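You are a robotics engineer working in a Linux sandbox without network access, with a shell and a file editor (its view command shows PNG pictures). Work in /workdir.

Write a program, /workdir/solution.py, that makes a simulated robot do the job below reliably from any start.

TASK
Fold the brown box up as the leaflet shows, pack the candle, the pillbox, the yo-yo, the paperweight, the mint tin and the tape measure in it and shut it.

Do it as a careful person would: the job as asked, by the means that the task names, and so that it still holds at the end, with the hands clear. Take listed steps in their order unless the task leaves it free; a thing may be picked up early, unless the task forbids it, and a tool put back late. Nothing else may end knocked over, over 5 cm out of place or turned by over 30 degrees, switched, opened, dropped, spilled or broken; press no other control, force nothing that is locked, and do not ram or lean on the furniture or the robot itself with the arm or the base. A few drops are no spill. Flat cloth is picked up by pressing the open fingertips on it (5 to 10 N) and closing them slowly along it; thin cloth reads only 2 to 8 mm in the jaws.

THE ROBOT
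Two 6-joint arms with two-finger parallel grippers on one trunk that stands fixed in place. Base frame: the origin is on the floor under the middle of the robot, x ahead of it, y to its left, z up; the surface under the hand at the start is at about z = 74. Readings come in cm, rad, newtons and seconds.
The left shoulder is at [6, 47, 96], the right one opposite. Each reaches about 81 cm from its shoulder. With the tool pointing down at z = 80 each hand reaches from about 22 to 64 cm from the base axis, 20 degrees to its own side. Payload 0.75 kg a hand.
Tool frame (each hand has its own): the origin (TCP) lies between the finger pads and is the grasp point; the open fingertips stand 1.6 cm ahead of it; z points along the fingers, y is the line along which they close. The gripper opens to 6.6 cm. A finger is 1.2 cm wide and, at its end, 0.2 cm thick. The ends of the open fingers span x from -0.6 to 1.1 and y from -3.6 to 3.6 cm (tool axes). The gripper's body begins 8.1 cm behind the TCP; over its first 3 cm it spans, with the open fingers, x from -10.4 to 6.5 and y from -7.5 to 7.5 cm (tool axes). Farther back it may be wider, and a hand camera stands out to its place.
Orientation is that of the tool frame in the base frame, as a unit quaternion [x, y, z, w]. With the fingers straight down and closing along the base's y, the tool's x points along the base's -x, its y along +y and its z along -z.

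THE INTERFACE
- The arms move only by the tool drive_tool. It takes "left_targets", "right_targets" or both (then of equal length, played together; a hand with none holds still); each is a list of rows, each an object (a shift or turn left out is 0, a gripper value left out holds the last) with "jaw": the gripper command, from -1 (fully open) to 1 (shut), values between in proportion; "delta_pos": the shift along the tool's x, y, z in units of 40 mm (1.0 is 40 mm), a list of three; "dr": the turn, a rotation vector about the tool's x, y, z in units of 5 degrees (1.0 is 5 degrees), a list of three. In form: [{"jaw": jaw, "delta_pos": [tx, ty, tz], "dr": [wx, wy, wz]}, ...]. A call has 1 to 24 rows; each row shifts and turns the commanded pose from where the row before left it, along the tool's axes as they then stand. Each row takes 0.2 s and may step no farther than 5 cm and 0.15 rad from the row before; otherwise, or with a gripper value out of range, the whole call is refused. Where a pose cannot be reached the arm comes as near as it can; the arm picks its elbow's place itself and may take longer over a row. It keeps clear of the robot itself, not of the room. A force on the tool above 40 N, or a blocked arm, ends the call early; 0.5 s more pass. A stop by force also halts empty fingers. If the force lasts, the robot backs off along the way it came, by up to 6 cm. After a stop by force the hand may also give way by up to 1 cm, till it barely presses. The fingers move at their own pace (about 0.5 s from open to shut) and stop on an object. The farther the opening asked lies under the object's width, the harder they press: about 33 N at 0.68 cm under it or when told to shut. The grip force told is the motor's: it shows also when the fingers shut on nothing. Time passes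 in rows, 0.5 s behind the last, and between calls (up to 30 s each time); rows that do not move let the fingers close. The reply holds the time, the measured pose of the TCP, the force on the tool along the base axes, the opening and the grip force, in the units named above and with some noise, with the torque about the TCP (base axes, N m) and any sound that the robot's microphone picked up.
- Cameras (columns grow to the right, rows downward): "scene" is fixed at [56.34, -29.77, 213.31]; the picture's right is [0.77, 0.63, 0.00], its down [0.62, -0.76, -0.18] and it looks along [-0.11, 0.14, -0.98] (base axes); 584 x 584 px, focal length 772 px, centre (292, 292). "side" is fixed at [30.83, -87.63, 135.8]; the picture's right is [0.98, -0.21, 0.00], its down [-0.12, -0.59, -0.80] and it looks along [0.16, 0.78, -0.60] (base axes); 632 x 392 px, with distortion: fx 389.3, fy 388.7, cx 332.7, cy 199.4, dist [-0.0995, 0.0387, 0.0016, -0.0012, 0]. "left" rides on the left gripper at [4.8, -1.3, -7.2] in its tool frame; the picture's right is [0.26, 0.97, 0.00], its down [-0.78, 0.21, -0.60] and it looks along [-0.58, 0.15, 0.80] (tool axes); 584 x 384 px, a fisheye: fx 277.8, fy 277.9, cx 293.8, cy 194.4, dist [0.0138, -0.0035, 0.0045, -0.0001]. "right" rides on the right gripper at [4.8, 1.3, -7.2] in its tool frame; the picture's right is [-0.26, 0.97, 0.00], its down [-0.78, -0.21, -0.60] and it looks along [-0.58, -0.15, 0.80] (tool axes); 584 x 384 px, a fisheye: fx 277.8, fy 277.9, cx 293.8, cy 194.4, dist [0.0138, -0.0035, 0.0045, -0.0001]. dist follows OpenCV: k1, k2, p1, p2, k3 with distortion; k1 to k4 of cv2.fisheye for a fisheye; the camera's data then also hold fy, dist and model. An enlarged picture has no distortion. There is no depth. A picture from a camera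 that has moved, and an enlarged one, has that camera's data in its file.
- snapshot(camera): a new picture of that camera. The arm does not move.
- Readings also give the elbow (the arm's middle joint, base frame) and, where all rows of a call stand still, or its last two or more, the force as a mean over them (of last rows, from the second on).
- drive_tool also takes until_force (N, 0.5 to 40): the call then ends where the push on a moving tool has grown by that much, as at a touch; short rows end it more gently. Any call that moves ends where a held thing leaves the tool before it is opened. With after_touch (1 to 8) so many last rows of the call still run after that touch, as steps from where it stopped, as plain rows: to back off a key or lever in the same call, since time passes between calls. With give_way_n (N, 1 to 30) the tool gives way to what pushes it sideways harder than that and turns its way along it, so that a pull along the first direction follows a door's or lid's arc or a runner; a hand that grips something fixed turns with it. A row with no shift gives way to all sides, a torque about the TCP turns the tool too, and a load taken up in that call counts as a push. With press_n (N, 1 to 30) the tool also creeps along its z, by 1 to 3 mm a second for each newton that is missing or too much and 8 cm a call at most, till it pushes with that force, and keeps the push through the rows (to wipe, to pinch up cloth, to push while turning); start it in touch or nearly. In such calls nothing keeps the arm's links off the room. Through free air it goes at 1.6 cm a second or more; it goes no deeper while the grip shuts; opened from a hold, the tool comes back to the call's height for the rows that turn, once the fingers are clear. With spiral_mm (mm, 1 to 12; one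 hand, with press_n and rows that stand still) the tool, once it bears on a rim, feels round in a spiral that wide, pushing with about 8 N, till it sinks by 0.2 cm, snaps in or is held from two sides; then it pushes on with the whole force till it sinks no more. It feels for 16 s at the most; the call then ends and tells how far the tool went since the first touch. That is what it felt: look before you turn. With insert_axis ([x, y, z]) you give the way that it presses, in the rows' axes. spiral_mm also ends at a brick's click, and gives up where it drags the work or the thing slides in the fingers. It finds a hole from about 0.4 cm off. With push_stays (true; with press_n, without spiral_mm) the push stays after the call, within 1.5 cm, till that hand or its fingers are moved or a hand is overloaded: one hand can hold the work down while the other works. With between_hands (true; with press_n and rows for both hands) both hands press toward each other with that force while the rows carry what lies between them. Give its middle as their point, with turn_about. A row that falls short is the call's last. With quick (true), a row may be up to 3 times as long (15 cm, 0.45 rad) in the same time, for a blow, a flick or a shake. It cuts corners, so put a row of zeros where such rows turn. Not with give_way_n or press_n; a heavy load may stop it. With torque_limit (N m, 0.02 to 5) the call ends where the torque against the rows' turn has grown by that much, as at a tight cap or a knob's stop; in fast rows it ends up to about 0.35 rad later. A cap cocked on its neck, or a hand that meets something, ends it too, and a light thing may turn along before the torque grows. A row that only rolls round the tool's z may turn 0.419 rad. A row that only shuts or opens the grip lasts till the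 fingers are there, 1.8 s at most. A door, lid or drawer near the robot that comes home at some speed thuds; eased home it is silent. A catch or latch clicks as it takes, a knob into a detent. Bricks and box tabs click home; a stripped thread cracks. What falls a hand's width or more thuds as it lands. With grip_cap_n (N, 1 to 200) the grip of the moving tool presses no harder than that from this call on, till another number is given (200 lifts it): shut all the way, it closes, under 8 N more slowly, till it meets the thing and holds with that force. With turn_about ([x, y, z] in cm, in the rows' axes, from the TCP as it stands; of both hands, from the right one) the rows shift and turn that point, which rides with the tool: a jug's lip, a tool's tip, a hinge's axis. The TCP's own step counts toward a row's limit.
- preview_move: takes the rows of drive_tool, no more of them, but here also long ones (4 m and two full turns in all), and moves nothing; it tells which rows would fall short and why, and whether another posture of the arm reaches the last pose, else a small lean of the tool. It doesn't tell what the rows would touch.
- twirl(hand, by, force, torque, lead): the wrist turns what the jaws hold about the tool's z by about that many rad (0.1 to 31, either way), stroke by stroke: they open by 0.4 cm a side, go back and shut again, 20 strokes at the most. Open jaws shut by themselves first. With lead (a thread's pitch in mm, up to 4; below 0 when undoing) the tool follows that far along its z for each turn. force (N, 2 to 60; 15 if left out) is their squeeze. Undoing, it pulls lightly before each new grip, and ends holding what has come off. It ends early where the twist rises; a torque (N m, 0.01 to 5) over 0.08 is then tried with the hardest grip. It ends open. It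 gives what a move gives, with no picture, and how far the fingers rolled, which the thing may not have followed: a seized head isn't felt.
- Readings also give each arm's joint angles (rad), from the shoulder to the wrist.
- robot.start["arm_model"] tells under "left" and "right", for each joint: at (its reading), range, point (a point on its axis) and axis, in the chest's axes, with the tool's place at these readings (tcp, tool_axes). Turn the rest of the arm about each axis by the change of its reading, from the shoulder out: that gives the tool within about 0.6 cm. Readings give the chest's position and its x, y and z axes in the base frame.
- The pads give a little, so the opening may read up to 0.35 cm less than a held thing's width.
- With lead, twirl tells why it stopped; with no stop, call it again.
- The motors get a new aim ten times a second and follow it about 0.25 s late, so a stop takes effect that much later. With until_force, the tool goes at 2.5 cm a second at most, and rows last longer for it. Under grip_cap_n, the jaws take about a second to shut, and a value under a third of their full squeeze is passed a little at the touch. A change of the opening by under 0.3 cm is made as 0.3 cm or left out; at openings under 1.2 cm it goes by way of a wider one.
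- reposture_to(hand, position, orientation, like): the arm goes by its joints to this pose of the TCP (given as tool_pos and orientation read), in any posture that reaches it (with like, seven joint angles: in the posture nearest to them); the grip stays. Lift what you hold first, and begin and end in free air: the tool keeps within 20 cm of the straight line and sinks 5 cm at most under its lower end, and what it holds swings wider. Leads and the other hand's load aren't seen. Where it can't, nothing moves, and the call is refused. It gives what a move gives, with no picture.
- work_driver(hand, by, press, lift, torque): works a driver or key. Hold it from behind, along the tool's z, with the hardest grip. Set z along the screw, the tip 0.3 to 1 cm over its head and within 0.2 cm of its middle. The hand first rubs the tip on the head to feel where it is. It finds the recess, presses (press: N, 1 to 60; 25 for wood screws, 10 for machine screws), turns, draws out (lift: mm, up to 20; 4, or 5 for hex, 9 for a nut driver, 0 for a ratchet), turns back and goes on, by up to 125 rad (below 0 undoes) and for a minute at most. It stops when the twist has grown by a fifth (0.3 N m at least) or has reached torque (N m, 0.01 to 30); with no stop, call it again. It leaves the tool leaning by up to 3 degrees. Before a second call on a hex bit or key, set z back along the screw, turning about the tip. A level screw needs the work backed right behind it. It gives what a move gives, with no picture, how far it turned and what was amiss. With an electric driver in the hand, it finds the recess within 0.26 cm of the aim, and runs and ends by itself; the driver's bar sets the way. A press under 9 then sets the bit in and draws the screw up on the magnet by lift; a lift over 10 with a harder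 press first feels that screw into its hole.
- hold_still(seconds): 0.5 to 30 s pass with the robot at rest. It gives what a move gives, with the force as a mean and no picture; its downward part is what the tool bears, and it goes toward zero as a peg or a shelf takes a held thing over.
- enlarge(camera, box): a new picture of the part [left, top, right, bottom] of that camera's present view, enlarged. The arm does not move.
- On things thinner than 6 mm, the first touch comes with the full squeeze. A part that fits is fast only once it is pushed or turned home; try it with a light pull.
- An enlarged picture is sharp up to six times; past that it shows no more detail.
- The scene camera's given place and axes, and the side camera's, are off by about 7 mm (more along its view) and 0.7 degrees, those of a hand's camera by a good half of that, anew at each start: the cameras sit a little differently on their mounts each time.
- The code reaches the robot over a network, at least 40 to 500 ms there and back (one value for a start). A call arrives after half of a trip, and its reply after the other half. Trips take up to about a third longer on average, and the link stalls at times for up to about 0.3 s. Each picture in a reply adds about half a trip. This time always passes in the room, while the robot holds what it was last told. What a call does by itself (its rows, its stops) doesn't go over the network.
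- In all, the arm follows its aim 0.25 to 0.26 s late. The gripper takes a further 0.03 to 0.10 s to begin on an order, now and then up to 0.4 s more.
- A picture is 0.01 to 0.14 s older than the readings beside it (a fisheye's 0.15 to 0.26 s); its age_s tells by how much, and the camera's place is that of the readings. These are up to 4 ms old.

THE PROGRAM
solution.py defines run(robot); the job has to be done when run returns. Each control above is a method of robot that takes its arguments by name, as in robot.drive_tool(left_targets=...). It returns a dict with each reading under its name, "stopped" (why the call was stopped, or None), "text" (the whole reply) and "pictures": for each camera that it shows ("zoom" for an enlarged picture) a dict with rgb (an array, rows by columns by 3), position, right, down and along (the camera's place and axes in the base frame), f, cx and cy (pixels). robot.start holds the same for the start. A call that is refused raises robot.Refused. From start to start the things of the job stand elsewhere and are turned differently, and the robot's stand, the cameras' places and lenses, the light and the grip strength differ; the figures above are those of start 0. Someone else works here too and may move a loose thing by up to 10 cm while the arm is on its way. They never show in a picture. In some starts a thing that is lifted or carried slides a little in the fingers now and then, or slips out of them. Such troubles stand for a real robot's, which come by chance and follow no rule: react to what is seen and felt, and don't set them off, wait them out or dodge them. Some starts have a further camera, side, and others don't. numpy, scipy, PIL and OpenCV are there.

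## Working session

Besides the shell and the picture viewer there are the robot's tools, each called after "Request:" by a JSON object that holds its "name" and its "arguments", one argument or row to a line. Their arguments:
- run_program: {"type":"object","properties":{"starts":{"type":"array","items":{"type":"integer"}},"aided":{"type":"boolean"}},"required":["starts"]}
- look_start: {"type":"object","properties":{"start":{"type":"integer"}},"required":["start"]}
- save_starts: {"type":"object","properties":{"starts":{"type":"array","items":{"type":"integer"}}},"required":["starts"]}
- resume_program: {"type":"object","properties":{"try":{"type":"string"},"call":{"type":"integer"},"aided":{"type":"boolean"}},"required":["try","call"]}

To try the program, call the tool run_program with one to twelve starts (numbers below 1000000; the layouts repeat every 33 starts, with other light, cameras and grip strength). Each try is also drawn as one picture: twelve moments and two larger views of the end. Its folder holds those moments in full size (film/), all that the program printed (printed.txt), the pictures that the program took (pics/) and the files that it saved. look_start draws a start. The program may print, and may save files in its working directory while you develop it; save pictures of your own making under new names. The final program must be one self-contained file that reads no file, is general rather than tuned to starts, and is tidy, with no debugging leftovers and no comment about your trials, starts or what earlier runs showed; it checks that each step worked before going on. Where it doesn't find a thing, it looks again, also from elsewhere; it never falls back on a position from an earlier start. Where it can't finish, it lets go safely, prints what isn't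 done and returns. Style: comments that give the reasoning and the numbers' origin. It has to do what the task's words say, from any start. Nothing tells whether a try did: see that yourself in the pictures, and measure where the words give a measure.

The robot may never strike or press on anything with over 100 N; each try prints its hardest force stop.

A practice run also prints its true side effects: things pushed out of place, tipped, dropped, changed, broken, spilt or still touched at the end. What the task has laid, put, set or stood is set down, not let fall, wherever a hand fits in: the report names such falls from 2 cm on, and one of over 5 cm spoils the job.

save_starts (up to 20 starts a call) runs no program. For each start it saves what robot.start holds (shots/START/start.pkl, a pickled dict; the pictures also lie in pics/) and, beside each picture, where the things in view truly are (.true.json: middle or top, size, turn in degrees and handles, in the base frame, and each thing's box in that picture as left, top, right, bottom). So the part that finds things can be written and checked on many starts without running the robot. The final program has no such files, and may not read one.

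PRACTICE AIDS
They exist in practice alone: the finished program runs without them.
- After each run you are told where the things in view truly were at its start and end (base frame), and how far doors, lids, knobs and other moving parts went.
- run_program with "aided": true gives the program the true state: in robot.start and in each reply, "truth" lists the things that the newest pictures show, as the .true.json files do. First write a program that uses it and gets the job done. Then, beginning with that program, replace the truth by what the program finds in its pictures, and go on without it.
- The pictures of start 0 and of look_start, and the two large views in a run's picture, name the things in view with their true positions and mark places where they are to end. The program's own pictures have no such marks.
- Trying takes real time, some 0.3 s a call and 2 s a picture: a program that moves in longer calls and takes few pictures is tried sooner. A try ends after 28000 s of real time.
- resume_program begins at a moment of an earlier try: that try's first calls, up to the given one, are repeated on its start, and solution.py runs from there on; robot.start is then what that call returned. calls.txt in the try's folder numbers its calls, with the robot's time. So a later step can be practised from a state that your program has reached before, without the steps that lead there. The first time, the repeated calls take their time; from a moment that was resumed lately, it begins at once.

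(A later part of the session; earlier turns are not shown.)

```bash
cd /workdir; cat runs/131_start3/out.txt | cut -c1-170
```

```text
survey 2 board 547 [45. -1.] hidden 0  t 4.8
cal right 6 [-0.01  0.   -0.06 -3.14  0.66  1.73] [-0.52 -0.29  0.21] t 40.4
  look 31 t49 [ 27.3 -35.2] -54 err [ 0.1 -0.4 -0.9] 
STEP 31 sliding the board aside
survey 1 board 548 [43. -2.] hidden 0  t 49.1
  board side [[26.8, -6.6], [41.4, -19.2]] goal [[37.8, 6.1], [52.4, -6.6]] False
  look 52 t89 [ 27.3 -35.2] -54 err [ 0.1 -0.4 -0.9] 
survey 1 board 548 [55. 11.] hidden 0  t 89.0
  board side [[38.0, 6.2], [52.6, -6.4]] goal [[37.8, 6.1], [52.4, -6.6]] True
  carry to [ 34. -19.] -53.896754673654975
  look 67 t118 [ 33.8 -20.1] -51 err [ 0.4 -0.4 -0.8] 
  carry to [ 35. -18.] -50.77337199117286
  look 78 t138 [ 35.4 -18. ] -51 err [ 0.4 -0.4 -1.1] 
cal left 13 [-0.82 -0.15 -0.31  2.06  1.73 -2.31] [ 0.13  0.07 -0.08] t 180.9
  look 114 t192 [ 34.9 -17.8] -50 err [-0.1 -0.2 -0.2] 
STEP 114 folding the far side
   STOP 133 row 2 (right hand): the held thing left the tool; the comma
  look 138 t237 [ 34.6 -17.6] -51 err [-0.2 -0.1  0. ] fs16/21
   STOP 150 row 5 (right hand): the force on the tool passed its limit 
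Stopped (the force on the tool passed its limit at 40 N); looking again.
  look 159 t275 [ 34.7 -17.5] -51 err [-0.1 -0.1  0.2] fs24/30
  look 177 t310 [ 34.5 -17.3] -50 err [-0.2 -0.  -0.2] fs42/46
  look 197 t347 [ 34.1 -17.3] -50 err [-0.1 -0.1 -0. ] fs87/88 fbe0/-33
STEP 197 folding the near side
   way r (1, 10, 45) 1.0
  look 222 t397 [ 34.1 -17.4] -50 err [-0.1 -0.1  0.1] fbe0/-33 ns18
  carry to [ 41. -24.] -52.0
  look 233 t421 [ 41.1 -23.8] -52 err [-0.1 -0.2  0.3] fbe0/-33 ns16/20
   STOP 247 row 5 (right hand): the force on the tool passed its limit 
Stopped (the force on the tool passed its limit at 40 N); looking again.
  look 256 t461 [ 41.8 -24.5] -52 err [-0.  -0.2 -0.2] fbe0/-33 ns24/27
  look 278 t503 [ 41.7 -24.8] -53 err [ 0.  -0.2 -0.1] fbe0/-33 ns44/45
   STOP 293 row 5 (right hand): the held thing left the tool; the comma
  look 300 t544 [ 41.8 -25.3] -54 err [-0.  -0.2  0.5] fbe0/-33 ns84/86 nfe0/-17 nbe0/-17
STEP 300 turning the near front ear in
  look 323 t583 [ 42.1 -24.7] -54 err [-0.  -0.2  0. ] fbe0/-33 ns80/80 nfe68/67 nbe0/-17
STEP 323 turning the near back ear in
  look 343 t620 [ 41.9 -24.4] -54 err [ 0.  -0.2 -0.2] fbe0/-33 ns75/75 nbe62/65
STEP 343 turning the far back ear in
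  look 365 t662 [ 41.9 -25.2] -55 err [ 0.  -0.3 -0.2] fs81/82 fbe66/69
STEP 365 turning the far front ear in
  look 388 t706 [ 41.3 -25.1] -55 err [-0.  -0.2  0.3] fs74/74 ffe58
STEP 388 folding the wall top
  carry to [ 40. -27.] -44.0
  look 400 t733 [ 40.1 -26.8] -44 err [-0.1 -0.2  0.1] fs82
   way r (1, 10, 45) 1.5
   STOP 420 row 3 (right hand): the held thing left the tool; the comma
  look 426 t786 [ 39.6 -27.3] -44 err [-0.  -0.1  0.2] T27 fs87/85 fbe64/68
STEP 426 raising the front wall
  carry to [ 35. -17.] 4.0
  look 439 t819 [ 35. -17.] 4 err [-0.1 -0.3 -0.1] T19 fs91 fbe68 nfe64
   way l (-26, 0) 1.5
  look 460 t868 [ 35.2 -16.9] 4 err [-0.1 -0.3 -0.2] F32 T34 fs78 ffe68 fbe72 nfe70
STEP 460 rolling the inner wall into its slots
  carry to [ 35. -12.] 32.0
  look 473 t906 [ 34.8 -11.9] 32 err [-0.2 -0.3 -0.2] T46/18 fs86 ffe80
   STOP 499 row 2 (left hand): the force on the tool passed its limit a
Stopped (the force on the tool passed its limit at 40 N); looking again.
  look 512 t990 [ 34.6 -11.3] 32 err [-0.1 -0.2 -0.4] F30 T84 ffe66/61 ns84/86
  carry to [ 36. -12.] 24.0
  look 525 t1028 [ 36.1 -12. ] 24 err [-0.1 -0.2  0.2] ffe58
   way l 12 0.5
  look 565 t1120 [ 34.2 -11.2] 15 err [-0.2 -0.2  0.3] F26 T26
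  carry to [ 35. -12.] 32.0
  look 580 t1161 [ 34.8 -11.9] 32 err [-0.2 -0.3  0.2] T38
  look 622 t1254 [ 34.8 -11.7] 32 err [-0.1 -0.3 -0.1] F62 T82 I20/-1 nfe60
  carry to [ 36. -11.] 20.0
  look 636 t1293 [ 35.7 -10.7] 21 err [-0.1 -0.2  0.6] F58 T86 I20/-0 nfe62/67
   way l 12 1.3
  look 673 t1379 [ 34.4 -10.6] 17 err [-0.2 -0.3  0.2] F26 T26 I0/-0 nfe66
  carry to [ 35. -12.] 32.0
  look 686 t1418 [ 34.9 -11.7] 32 err [-0.2 -0.3  0.2] 
  look 728 t1511 [ 35.1 -11.7] 32 err [-0.1 -0.3  0.3] F30 T36 ffe62/59
  look 769 t1606 [ 35.3 -12.1] 33 err [-0.1 -0.3 -0.3] F26 T44 ffe56/59
   STOP 798 row 2 (left hand): the force on the tool passed its limit a
Stopped (the force on the tool passed its limit at 40 N); looking again.
  look 811 t1695 [ 35.1 -12.1] 33 err [-0.1 -0.3  0.6] F28 T34
  look 851 t1790 [ 35.1 -11.9] 33 err [-0.1 -0.3 -0.2] F30
Giving up: rolling the inner wall into its slots does not take. Not done: rolling the inner wall into its slots, folding the far wing, folding the near wing, folding the 
```

```bash
cd /workdir && cat runs/131_start36/out.txt | cut -c1-150 | grep -v "heard" | head -230
```

```text
survey 3 board 543 [44. -2.] hidden 0  t 11.6
cal right 6 [-0.01 -0.13  0.06 -3.2   0.68  1.5 ] [ 0.21  0.35 -0.53] t 34.4
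  look 32 t41 [ 27.2 -35.2] -54 err [ 0.  -0.4 -0.7] 
STEP 32 sliding the board aside
survey 1 board 548 [43. -3.] hidden 1 [ 37. -60.] t 40.8
  board side [[26.8, -7.0], [41.4, -19.6]] goal [[38.0, 5.9], [52.6, -6.8]] False
  look 53 t73 [ 27.2 -35.2] -54 err [ 0.  -0.4 -0.7] 
survey 1 board 542 [54. 10.] hidden 1 [ 37. -60.] t 73.0
  board side [[37.9, 5.6], [52.6, -6.7]] goal [[38.0, 5.9], [52.6, -6.8]] True
  carry to [ 34. -19.] -53.712571362050404
  look 67 t95 [ 33.3 -21.1] -50 err [ 0.2 -0.5 -1. ] 
  carry to [ 35. -18.] -49.96442859094391
  look 79 t112 [ 35.3 -18.1] -50 err [ 0.2 -0.4 -0.2] 
cal left 13 [-0.51 -0.06 -0.31  2.1   1.48 -1.68] [-0.19  0.06 -0.36] t 147.5
  look 116 t157 [ 34.9 -18. ] -49 err [-0.2 -0.3  0.6] 
STEP 116 folding the far side
   STOP 130 row 2 (right hand): the force on the tool passed its limit 
Stopped (the force on the tool passed its limit at 40 N); looking again.
  look 139 t190 [ 35.  -18.2] -50 err [-0.3 -0.4  0.3] fs8/6
   STOP 159 row 2 (right hand): the held thing left the tool; the comma
  look 164 t229 [ 34.7 -17.8] -50 err [-0.3 -0.4  0.1] fs10/16
  look 184 t258 [ 34.5 -17.5] -49 err [-0.2 -0.4 -0.3] fs9/9
   STOP 203 row 2 (right hand): the held thing left the tool; the comma
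  look 208 t294 [ 33.7 -16.9] -49 err [-0.3 -0.4  0.1] fs9/19
  look 228 t325 [ 33.1 -16.4] -48 err [-0.3 -0.4  0. ] fs9/10
  carry to [ 35. -19.] -47.95041332798425
  look 241 t344 [ 35.1 -18.6] -48 err [-0.2 -0.4  0.4] 
   STOP 257 row 2 (right hand): the held thing left the tool; the comma
  look 262 t378 [ 34.5 -18.1] -48 err [-0.3 -0.4  0.3] fs12/22
   STOP 275 row 5 (right hand): the force on the tool passed its limit 
Stopped (the force on the tool passed its limit at 40 N); looking again.
  look 284 t408 [ 32.5 -16.7] -45 err [-0.3 -0.3 -0.1] fs30/32
  carry to [ 36. -20.] -45.050634349674766
  look 297 t427 [ 36.2 -19.1] -47 err [-0.3 -0.4 -0.1] 
   STOP 311 row 5 (right hand): the held thing left the tool; the comma
  look 318 t459 [ 35.5 -18.7] -47 err [-0.2 -0.3  0.4] fs82/84 ffe0/-12 fbe0/-12
STEP 318 folding the near side
   way r (1, 10, 45) 1.5
  look 339 t494 [ 34.8 -18.2] -47 err [-0.2 -0.4  0.4] ffe0/-12 fbe0/-12 ns0
   way r (1, 10, 45) 0.8
  look 363 t532 [ 33.8 -17.1] -45 err [-0.3 -0.4 -0. ] ffe0/-12 fbe0/-12 ns0
  carry to [ 42. -24.] -44.0
  look 373 t551 [ 42.  -23.6] -44 err [-0.2 -0.4 -0.1] fbe0/-12
  look 399 t592 [ 42.2 -23.8] -44 err [-0.2 -0.5  0.5] fbe0/-12 ns18
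  look 417 t621 [ 43.7 -24.8] -43 err [-0.2 -0.4 -0.3] fbe0/-12 ns44
  look 437 t652 [ 44.4 -25.6] -44 err [-0.2 -0.4 -0.1] fbe0/-12 ns76 nbe0/-5
  look 456 t681 [ 46.  -27.8] -49 err [-0.2 -0.3  0.1] fbe0/-12 ns81 nbe0/-7
STEP 456 turning the near front ear in
  carry to [ 45. -27.] -52.0
  look 466 t699 [ 44.7 -26.8] -52 err [-0.2 -0.3  0.4] fbe0/-12 nbe0/-7
  look 487 t731 [ 44.8 -26.1] -52 err [-0.1 -0.4 -0.1] fbe0/-12 ns78 nfe66 nbe0/-7
STEP 487 turning the near back ear in
  look 507 t762 [ 44.7 -25.8] -53 err [-0.2 -0.4  0.5] fbe0/-12 ns72 nbe62/63
STEP 507 turning the far back ear in
   way r (4, 24, 1) 1.5
  look 526 t791 [ 44.6 -26.2] -52 err [-0.2 -0.4  0.5] fs80/80 fbe63/65
STEP 526 turning the far front ear in
   way r (0, 24, -1) 2.7
  look 549 t828 [ 45.2 -26.4] -52 err [-0.2 -0.4 -0. ] fs81/81 ffe63
STEP 549 folding the wall top
  carry to [ 40. -27.] -44.0
  look 558 t847 [ 40.  -26.8] -44 err [-0.2 -0.4  0. ] 
   way r (1, 10, 45) 1.5
   STOP 579 row 3 (right hand): the held thing left the tool; the comma
  look 585 t894 [ 39.5 -27.5] -43 err [-0.2 -0.5  0.1] T6
STEP 585 raising the front wall
  carry to [ 32. -19.] -8.0
  look 596 t915 [ 31.7 -18.9] -7 err [-0.4 -0.5  0.6] T2 ffe59
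   way l (-40, 0) 3.5
  look 614 t954 [ 32.  -18.7] -8 err [-0.3 -0.4  0.4] F28 T36 fs74 ffe68 nfe68
STEP 614 rolling the inner wall into its slots
  carry to [ 35. -12.] 32.0
  look 627 t984 [ 34.6 -11.9] 32 err [-0.3 -0.4  0.3] F35 T22 fs84 ffe76 nfe64
   way l (0, 1) 2.3
  look 665 t1057 [ 34.7 -12.3] 32 err [-0.4 -0.4  0.4] F90
STEP 665 folding the far wing
   way r (-1, 10, 45) 1.2
    684 ['right hand out of reach, approached as far as the arm can: row 2 (row 2: joint 6 at its end (1 is at the shoulder); short by 0.4 cm and 0.05
    685 ['right hand out of reach, approached as far as the arm can: row 1 (row 1: joint 6 at its end (1 is at the shoulder); short by 1.6 cm and 0.07
Stopped (the right hand fell short); looking again.
  look 693 t1102 [ 33.6 -12.7] 31 err [-0.5 -0.4  0.7] fw3/9
   way r (-1, 10) 0.9
    707 ['right hand out of reach, approached as far as the arm can: row 3 (row 3: joint 6 at its end (1 is at the shoulder); short by 0.4 cm and 0.07
    708 ['right hand out of reach, approached as far as the arm can: row 1 (row 1: joint 6 at its end (1 is at the shoulder); short by 1.1 cm and 0.07
Stopped (the right hand fell short); looking again.
  look 716 t1134 [ 32.5 -13. ] 28 err [-0.4 -0.5  0.7] fw27/29
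   way r (-1, 18) 1.8
    731 ['right hand out of reach, approached as far as the arm can: row 4 (row 4: joint 6 at its end (1 is at the shoulder); short by 0.3 cm and 0.07
Stopped (the right hand fell short); looking again.
  look 742 t1170 [ 31.5 -13. ] 24 err [-0.5 -0.4  0.8] fw50/51
  carry to [ 40. -14.] -4.0
  look 754 t1200 [ 39.6 -14.1] -4 err [-0.3 -0.3  0.2] fw46/51
   way r (-1, -18) 1.4
   STOP 773 row 2 (right hand): the held thing left the tool; the comma
  look 779 t1238 [ 39.3 -14.1] -4 err [-0.3 -0.3  0. ] fw93/91
STEP 779 folding the near wing
  carry to [ 36. -12.] 12.0
  look 790 t1264 [ 35.4 -12.1] 12 err [-0.5 -0.4  0.5] T83/89
   way r (1, 10, 45) 1.1
  look 812 t1298 [ 34.7 -12.5] 10 err [-0.4 -0.4  0.5] nw0/0
  carry to [ 36. -12.] 12.0
  look 824 t1324 [ 35.6 -12.3] 12 err [-0.4 -0.4  0.4] T83/89
   way r (1, 10, 45) 1.2
   STOP 837 row 3 (right hand): the force on the tool passed its limit 
Stopped (the force on the tool passed its limit at 40 N); looking again.
  look 846 t1357 [ 35.4 -12.4] 12 err [-0.5 -0.4  0.2] nw0/0
   way r (1, 10, 45) 1.0
  look 866 t1389 [ 34.9 -12.9] 10 err [-0.4 -0.4  0.8] nw0/0
  carry to [ 36. -12.] 12.0
  look 880 t1416 [ 35.6 -12.2] 13 err [-0.5 -0.3  0.9] T83/89
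   way r (1, 10, 45) 1.4
  look 901 t1450 [ 35.1 -12.6] 11 err [-0.5 -0.4  0.1] fbe62/65 nw0/0
   way r (1, 10, 45) 0.3
   STOP 917 row 3 (right hand): the force on the tool passed its limit 
Stopped (the force on the tool passed its limit at 40 N); looking again.
  look 926 t1484 [ 35.1 -12.7] 11 err [-0.5 -0.4  0.9] nw0/1
   way r (1, 10, 45) 0.2
   STOP 941 row 4 (right hand): the force on the tool passed its limit 
Stopped (the force on the tool passed its limit at 40 N); looking again.
  look 950 t1520 [ 35.4 -12.8] 10 err [-0.4 -0.4  0.3] nw0/1
   way r (1, 10, 45) 0.2
   STOP 964 row 1 (right hand): the force on the tool passed its limit 
Stopped (the force on the tool passed its limit at 49 N); looking again.
  look 971 t1547 [ 35.3 -12.2] 14 err [-0.5 -0.3  0.5] fbe62/65 nw0/1
   way r (1, 10, 45) 1.4
   STOP 987 row 3 (right hand): the force on the tool passed its limit 
Stopped (the force on the tool passed its limit at 40 N); looking again.
  look 996 t1582 [ 35.2 -12.3] 14 err [-0.5 -0.3  0.1] fbe62/65 nw0/3
   way r (1, 10, 45) 1.4
   STOP 1010 row 1 (right hand): the force on the tool passed its limit 
Stopped (the force on the tool passed its limit at 52 N); looking again.
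  look 1017 t1608 [ 35.3 -11.9] 17 err [-0.5 -0.3  0.1] nbe58/62 nw0/2
   way r (1, 10, 45) 1.4
   STOP 1033 row 3 (right hand): the force on the tool passed its limit 
Stopped (the force on the tool passed its limit at 40 N); looking again.
  look 1042 t1643 [ 35.2 -12. ] 17 err [-0.5 -0.3  1. ] nbe58/62 nw3/2
   way r (1, 10, 45) 1.4
  look 1065 t1679 [ 35.  -12.2] 16 err [-0.5 -0.3  0.8] nw3/3
   way r (1, 10, 45) 1.3
   STOP 1087 row 2 (right hand): the held thing left the tool; the comma
  look 1092 t1720 [ 35.3 -11.7] 18 err [-0.5 -0.3  0.7] nbe58/62 nw15/16
  look 1108 t1743 [ 35.8 -11.4] 20 err [-0.5 -0.3  0.8] nw24/28
  look 1129 t1775 [ 36.  -11.2] 20 err [-0.5 -0.3  0.7] nw94/94
STEP 1129 folding the tuck
  carry to [ 37. -12.] 0.0
  look 1140 t1800 [ 36.5 -12.6] 1 err [-0.4 -0.3  0.6] 
   STOP 1160 row 2 (right hand): the held thing left the tool; the comma
  look 1165 t1838 [ 36.6 -11.7] 1 err [-0.4 -0.4  0.6] K21/15
  look 1185 t1868 [ 35.9 -10.7] 1 err [-0.4 -0.4  0.1] K75/76 nbe54/62
STEP 1185 squaring the back ears
  carry to [ 37. -13.] 8.0
  look 1198 t1895 [ 36.6 -12.9] 9 err [-0.5 -0.2  0.7] nbe60/62
   way l -22 2.4
  look 1228 t1956 [ 36.6 -13.1] 8 err [-0.5 -0.2  0.5] K72/76 fbe96/93 nbe92/93
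STEP 1228 raising the back wall
   way r near 3.5
   way l -22 2.3
  look 1251 t2011 [ 36.7 -13.3] 8 err [-0.5 -0.2  0.4] B30/30 K72/76 fbe90/93
STEP 1251 packing the candle, the pillbox, the yo-yo, the paperweight, the mint tin, the tape measure
  things cand pill yo-y pape mint tape e0.7
  move 1253 mint tin right [50.9  0.7] -> [ 43.3 -15.9] pitch 20 packs
     seen [ 0.88 -0.25] w 4.12
  look 1277 t2057 [ 36.7 -13.4] 8 err [-0.4 -0.3  0.4] K72/76 fbe81/93
  things cand pill yo-y pape mint[ 5.2 -3.2] tape e0.8
  move 1278 candle left [62.3 14.2] -> [50.  0.] pitch 20 
     seen [ 0.12 -0.12] w 4.47
  look 1300 t2100 [ 36.7 -13.4] 8 err [-0.4 -0.3  0.4] K72/76 fbe81/93
  things cand pill yo-y pape mint[ 5.2 -3.2] tape e0.8
  move 1302 candle right [50.1 -0.2] -> [ 30.6 -17.6] pitch 20 packs
     seen [0.62 0.  ] w 4.47
  look 1326 t2147 [ 36.7 -13.2] 8 err [-0.5 -0.2  0.2] K72/76 fbe92/93 nbe80/93
  things cand[-6.6 -3.1] pill yo-y pape mint[ 5.3 -3.2] tape e0.7
  move 1327 pillbox left [55.2 20. ] -> [50.4 -0.2] pitch 20 
     seen [ 0.12 -0.12] w 3.77
  look 1350 t2189 [ 36.7 -13.2] 8 err [-0.5 -0.2  0.2] K72/76 fbe81/93 nbe80/93
  things cand[-6.6 -3.3] e0.6 pill yo-y pape mint[ 5.3 -3.2] tape e0.9
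  move 1352 pillbox right [49.9  0.1] -> [ 30.1 -11.4] pitch 20 packs
Stopped (the pillbox is not where it was); looking again.
  look 1364 t2220 [ 36.7 -13.2] 8 err [-0.5 -0.2  0.2] K72/76 fbe81/93 nbe80/93
  things cand[-6.6 -3.3] e0.6 pill yo-y pape mint[ 5.3 -3.2] tape e0.9
  move 1365 pillbox left [50.6  4.3] -> [50.  0.] pitch 20 
     seen [0.12 0.12] w 3.75
  look 1388 t2263 [ 36.7 -13.2] 8 err [-0.5 -0.2  0.2] K72/76 fbe81/93 nbe80/93
  things cand[-6.6 -3.3] e0.6 pill yo-y pape mint[ 5.3 -3.2] tape e0.7
  move 1390 pillbox right [50.  -0.1] -> [ 30.1 -11.4] pitch 20 packs
     seen [ 0.75 -0.38] w 3.78
  look 1413 t2306 [ 36.6 -13.1] 9 err [-0.4 -0.3  0.6] K72/76 fbe93/93 nbe92/93
  things cand[-6.6 -3.2] pill[-7.3  2.7] yo-y pape mint[ 5.2 -3.1] tape e0.8
  move 1414 pillbox right [ 29.  -11.5] -> [ 29.6 -10.7] pitch 0 packs
     seen [ 0.62 -0.  ] w 3.77
  look 1436 t2342 [ 36.5 -13. ] 9 err [-0.5 -0.3  0.5] K72/76 fbe82/93 nbe80/93
  things cand[-6.6 -3.3] e0.6 pill[-7.3  3.5] yo-y pape mint[ 5.2 -3.2] tape e0.7
  move 1437 pillbox right [ 28.8 -10.6] -> [ 29.7 -10.9] pitch 15 packs
     seen [0.25 0.12] w 3.78
  look 1459 t2379 [ 36.4 -13. ] 9 err [-0.5 -0.4  0.6] K72/76 fbe82/93 nbe76/93
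  things cand[-6.6 -3.3] e0.6 pill[-6.   3.3] e0.6 yo-y pape mint[ 5.2 -3.1] tape e0.8
  move 1460 yo-yo left [56.1  6.8] -> [50.  0.] pitch 20 
     seen [0. 0.] w 4.86
  look 1483 t2422 [ 36.4 -13. ] 9 err [-0.5 -0.4  0.7] K72/76 fbe81/93 nbe80/93
  things cand[-6.6 -3.3] e0.6 pill[-6.   3.3] e0.6 yo-y pape mint[ 5.2 -3.1] tape e0.7
  move 1485 yo-yo right [50. -0.] -> [ 36.1 -16.9] pitch 15 packs
     seen [ 0.5  -0.25] w 4.84
  look 1508 t2465 [ 36.4 -12.9] 9 err [-0.5 -0.3  0.6] K70/76 fbe93/93 nbe92/93
  things cand[-6.6 -3.3] pill[-6.   3.3] yo-y[-0.9 -3.9] pape mint[ 5.2 -3.3] tape e0.9
  move 1509 paperweight left [49.5 13. ] -> [50.  0.] pitch 20 
     seen [0.25 0.  ] w 4.45
  look 1531 t2506 [ 36.4 -12.9] 9 err [-0.5 -0.3  0.6] K70/76
  things cand[-6.6 -3.3] pill[-6.   3.3] yo-y[-0.9 -3.9] pape mint[ 5.2 -3.3] tape e0.8
  move 1533 paperweight right [50.2 -0.2] -> [ 35.6 -10.4] pitch 20 packs
     seen [ 0.88 -0.25] w 4.47
  look 1556 t2549 [ 36.4 -12.9] 9 err [-0.5 -0.3  0.6] K70/76
  things cand[-6.6 -3.3] pill[-6.   3.3] yo-y[-0.9 -3.9] pape[-1.5  2.9] mint[ 5.2 -3.3] tape e0.9
  move 1557 tape measure right [44.2  6.2] -> [41.9 -9.3] pitch 20 packs
     seen [ 1.12 -0.12] w 4.84
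  look 1580 t2590 [ 36.4 -12.6] 9 err [-0.5 -0.3  0.7] K68/76
  things cand[-6.6 -3.4] pill[-6.1  3. ] yo-y[-0.9 -4. ] pape[-1.6  2.7] mint[ 5.1 -3.4] tape[4.7 2.8] e0.8
  look 1583 t2590 [ 36.5 -12.6] 9 err [-0.4 -0.3  0.7] K74/76
STEP 1583 shutting the lid
  carry to [ 37. -11.] -8.0
  look 1597 t2624 [ 36.4 -11.4] -8 err [-0.4 -0.4  0.4] K72/76 fbe97/93 nbe96/93
   way r 1 0.1
   way l (1, -4) 1.9
  look 1634 t2729 [ 36.2 -11.4] -6 err [-0.3 -0.4  0.6] B88/87
STEP 1634 putting the board back
survey 2 board 542 [54. 11.] hidden 0  t 2740.6
  board side [[37.2, 5.8], [51.8, -6.3]] goal [[26.8, -7.0], [41.4, -19.6]] False
  look 1646 t2763 [ 34.8 -30.1] -6 err [-0.2 -0.5  0.3] T83/91
survey 2 board 545 [54. 11.] hidden 0  t 2767.1
  board side [[37.2, 5.8], [52.0, -6.5]] goal [[26.8, -7.0], [41.4, -19.6]] False
  look 1670 t2804 [ 34.8 -30.1] -6 err [-0.2 -0.5  0.4] T83/91
```

```bash
cd /workdir && grep -n "^class " s/g_steps.py; sed -n '/^class RaiseFront/,/^class BackEars/p' s/g_steps.py
```

```text
6:class Step:
40:class Pin:
54:class Flap(NamedTuple):
78:class Fold(Step):
255:class Ear(Step):
311:class RaiseFront(Step):
360:class RollFront(Step):
533:class BackEars(Step):
605:class RaiseBack(Step):
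631:class Shut(Step):
772:class Carry:
810:class SlideBoard(Step):
class RaiseFront(Step):
    """The left finger gets under the bent-up inner wall and swings the whole strip up; the right pins the floor.

    It pushes 7.8 cm from the hinge, since a shorter lever bends the wall's top crease instead."""
    name, hinges = "raising the front wall", ("front wall",)

    def __init__(self):
        self.pin = Pin("right", vec(4, -2, CARD), (20,), 4)
        self.need = Need("left", {(roll, pitch): [self.pose(*k, pitch) for k in [(11.4, 2.5, -40), (10, 0.5, -40)]
                                                  + self.stroke(roll)[4::2] + self.retreat(roll)]
                                  for pitch in (0, -8, 8) for roll in (-12, -26, -40)})

    @staticmethod
    def stroke(roll):
        """Fingertip from the hinge (y, z) and the hand's roll, which ends as given."""
        return [(8.2, 0.5, -40), (7.9, 1.6, -40)] + [(7.8 * cos(k), 7.8 * sin(k), end) for k, end
                                                     in np.linspace((22, -40), (106, roll), 7)]

    @staticmethod
    def retreat(roll):
        return [(3, 7.8, min(roll, -25)), (6, 7.5, min(roll, -25)), (8, 12, -20)]

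    @staticmethod
    def pose(y, z, roll, pitch):
        tip = FRONT_HINGE + vec(0, y, z)
        return straddle_outer(tip, Y, roll, 5.5, 1, 5.5).pitched(pitch, tip)

    def done(self, job):
        wall = job.box.angles["front wall"]
        return wall >= 24 and wall + bend_of(job.box) / 2 >= 40     # pictures confuse the wall's rise with the bend

    def needs(self, box):
        return [self.pin.need, self.need]

    def run(self, job):
        arm, (roll, pitch) = job.left, job.way(self.need)
        end = max(job.box.front_profile()[0][2, 0], 7.5) + 0.7

        def through(*rows, step):
            arm.line(*(job.world(self.pose(*row, pitch)) for row in rows), step=step)

        self.pin.press(job, glance=True)
        job.hover(arm, self.pose(end + 1.5, 2.5, -40, pitch), glance=False)
        through((end + 1.5, 2.5, -40), (end, 0.5, -40), step=2.5)
        arm.settle()
        through(*self.stroke(roll), step=0.7)
        through(*self.retreat(roll), step=2.5)


class RollFront(Step):
    """The left hand tips the inner wall over and squeezes the roll shut, then presses its tabs into the slots.

    The right holds a side wall upright: its ear then stops the front wall at 90 degrees, as the roll needs."""
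    name, hinges = "rolling the inner wall into its slots", ("front wall",)
    tries = 8
    # Inner fingertip from the hinge (y, z) and opening.
    OVER = [(3.5, 6.7, 4), (1.5, 7.3, 4), (-0.5, 7.4, 4)]
    DOWN = [(-2, 7.1, 4.3), (-3.1, 6.1, 4.8), (-3.5, 4.8, 5.2), (-3.5, 3.4, 5.2)]
    IN = [(-3.1, 2.4, 4.4), (-2.9, 2.2, 3.4)]
    # The tabs scrape over the floor, so the squeeze has to act low, yet with the fingertips off the floor.
    LOW = [(-2.5, 1.8, 2.8), (-2.4, 1.1, 2.8), (-2.4, 0.6, 2.8)]
    SQUEEZE = [(-2.4 + 0.2 * k, 0.6, 2.7 - 0.3 * k) for k in range(1, 9)]
    THICK = ROLL_TOP + CARD

    def __init__(self):
        self.holding = Need("right", {0: [self.hold(90), self.hold(90).shifted(5 * UP)]})
        keys = [(7, 6.3, 4), self.OVER[-1], self.DOWN[-1], self.LOW[-1], self.SQUEEZE[-1]]
        self.need = Need("left", {pitch: [self.pose(*k, pitch) for k in keys] for pitch in (0, -6, 6, -12, 12)})
        self.gathering = Need("left", {pitch: poses + [self.gatherer(k, -36, WIDE, pitch) for k in (15, 95)]
                                       for pitch, poses in self.need.ways.items()})
        self.pressing = Need("left", {(k, sign): [hand_at(vec(0, HALF_DEPTH - 0.5, RIM), tipped(-k), sign * X, 5)]
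                                      for k in (0, 10) for sign in (-1, 1)})
        self.presses = 0

    @staticmethod
    def hold(angle):
        return hand_at(PANELS["near side"].hinge - 5 * Y + 1.8 * vec(-cos(angle), 0, sin(angle)), -UP, X)

    def pose(self, y, z, opening, pitch, x=-2.0):
        tip = FRONT_HINGE + vec(x, y, z + 0.5 * abs(sin(pitch)))
        return straddle(tip, Y, 0, max(opening, self.THICK), 1, opening).pitched(pitch, tip)

    @staticmethod
    def gatherer(wall, roll, opening, pitch):
        """The outer fingertip reaches 1 cm under the front wall's top corner, with the wall at this angle."""
        wall, pad = max(wall, 15), max(wall, 90 + roll)
        tip = FRONT_HINGE + (WALL + 0.1) * vec(0, cos(wall), sin(wall)) - vec(2, cos(pad) - 0.3, sin(pad) - 0.1)
        return straddle_outer(tip, Y, roll, opening, 1, opening).pitched(pitch, tip)

    @staticmethod
    def hangs_over(box):
        """Whether the strip has sprung back from an earlier try."""
        return bend_of(box) >= 65

    def done(self, job):
        return job.box.has(ROLLED) and job.rig.clicks >= 2

    def will_do(self, job):
        return job.box.has(ROLLED)

    def due(self, box):
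        """The fingertip has to get under the strip's edge while the other finger stays over the board's things."""
        return self if self.hangs_over(box) or box.front_profile()[0][2, 1] > THING_TOP + 1.6 else RaiseFront()

    def needs(self, box):
        if box.has(ROLLED):
            return [self.need]
        return [self.holding, self.gathering if self.hangs_over(box) else self.need]

    def run(self, job):
        arm, pitch, x = job.left, job.way(self.needs(job.box)[-1]), -2.0
        if job.box.has(ROLLED):
            # A tab that stayed out is worked on from right above it.
            self.presses += 1
            x = 4.0 * (-1) ** self.presses
            job.hover(arm, self.pose(*self.LOW[0], pitch, x))
            arm.line(job.world(self.pose(*self.LOW[0], pitch, x)))
        else:
            job.rig.clicks = 0
            self.roll(job, pitch)
        if self.squeeze(job, pitch, x) and job.rig.clicks < 2:
            self.seat(job, x * (self.presses > 0))

    def through(self, job, rows, pitch, push, x=-2.0):
        job.left.push = job.box.R @ vec(*push)
        job.left.line(*(job.world(self.pose(*row, pitch, x)) for row in rows), step=0.6)

    def roll(self, job, pitch):
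        holder, arm = job.right, job.left
        side = self.hold(job.box.angles["near side"]).opened(3.5)
        job.hover(holder, side)
        holder.line(job.world(side))
        holder.settle(0.15, 2)
        holder.grip(0)
        holder.line(job.world(self.hold(90)), step=1)
        holder.settle(0.15, 2)
        holder.push = -4 * UP
        holder.stay()
        if self.hangs_over(job.box):
            self.gather(job, pitch)
        else:
            # Setting the side upright lets its ear press the strip down by up to 2 cm, so the fingertip goes in low.
            y, z = job.box.front_profile()[0][2]
            under = max(z - 2.5, THING_TOP + 0.1)
            start = self.pose(y + 1.8, under, 4, pitch)
            job.hover(arm, start, rise=4, glance=False)
            arm.line(job.world(start))
            arm.settle(0.2, 2)
            self.through(job, [(y - 0.8, under, 4)] + self.OVER, pitch, (0, -1.5, 0))
            self.fold_down(job, self.DOWN[:2], pitch, (0, -1, -3))
            self.fold_down(job, self.DOWN[2:], pitch)
        # The jaws may start late. They get a move of their own, since a fingertip that goes low with them
        # still open passes the inner wall's edge, which then sticks on the pad.
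        self.fold_down(job, self.IN, pitch)
        self.fold_down(job, self.LOW[:1], pitch)
        holder.unload()
        holder.grip(4)

    def gather(self, job, pitch):
        """Swing up a strip that hangs over the box with the outer finger, and roll the inner one onto it."""
        start = min(job.box.angles["front wall"], 60) - 12
        poses = [self.gatherer(k, -36, WIDE, pitch) for k in np.linspace(start, 95, 8)]
        job.hover(job.left, poses[0].shifted(1.5 * Y), glance=False)
        job.left.line(job.world(poses[0].shifted(1.5 * Y)))
        job.left.settle(0.2, 2)
        job.left.push = job.box.R @ vec(0, -3, 0)
        job.left.line(*map(job.world, poses), step=0.6)
        job.left.line(*(job.world(self.gatherer(95, roll, opening, pitch))
                        for roll, opening in ((-36, 4.4), (-20, 3.8), (0, 3.6))), step=0.6)

    def fold_down(self, job, rows, pitch, push=(0, 0, -3)):
        self.through(job, rows, pitch, push)
        if job.left.pose().p[2] > job.left.goal.p[2] + 1.1:
            self.leave(job, pitch)
            raise Snag("the inner wall does not go down")

    def squeeze(self, job, pitch, x):
        """Returns whether the roll closed."""
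        arm = job.left
        self.through(job, self.LOW, pitch, (0, 0, -3), x)
        for force in (8, 14):
            if arm.pose().p[2] > arm.goal.p[2] + 0.4:
                self.through(job, self.LOW[-1:], pitch, (0, 0, -force), x)
        self.through(job, self.SQUEEZE, pitch, (0, 0, 0), x)
        upright, closed = arm.goal, False
        for _ in range(5):
            # Rocking the hand lifts the inner wall off the floor a little, which frees the tabs.
            arm.line(upright.turned(turn(job.box.R @ X, -12), upright.tips), upright, step=0.8)
            closed = 2 * CARD < arm.grip(0) < self.THICK + 0.03
            if closed:
                # The squeeze has drawn the box to the hand.
                drawn = job.box.local(arm.pose().tips)[1] - (HALF_DEPTH - ROLL_TOP / 2)
                job.box = job.box.folded(ROLLED).moved(job.box.point(drawn * Y), job.box.yaw)
                break
        self.leave(job, pitch, x)
        return closed

    def leave(self, job, pitch, x=-2.0):
        """Open wide enough for the whole strip, which would wedge between the pads if it sprang back."""
        if not job.right.is_up():       # the holding hand goes first; the opened hands would meet
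            job.right.unload()
            job.right.grip(4)
            job.right.line(*(job.right.goal.shifted(job.box.R @ k) for k in (vec(0, -1, 5), vec(0, -6, 9))))
        height = max(job.box.local(job.left.pose().tips)[2], 1.0)
        job.left.push = np.zeros(3)
        job.left.line(*(eased(job.left.hand, job.world(self.pose(y, z, opening, pitch, x)), spare=-0.25)
                        for y, z, opening in ((-2.6, height, 4), (-5, height + 0.5, WIDE), (-4, 9, WIDE))), step=1.2)

    def seat(self, job, x):
        """Press on the roll with the fingertips' broad side across it."""
        arm, on_top = job.left, self.pressing.ways[job.way(self.pressing)][0].shifted(x * X)
        on_top = on_top.shifted(-0.28 * on_top.R[:, 0])     # the middle of a fingertip lies off the tool's axis
        job.hover(arm, on_top, rise=3, glance=False)
        arm.line(job.world(on_top.shifted(1.2 * UP)))
        arm.settle(0.12, 2)
        arm.line(job.world(on_top), step=0.5)
        for force in (18, 24, 30):
            arm.bear(force)
            if job.rig.clicks >= 2:
                break


class BackEars(Step):
```

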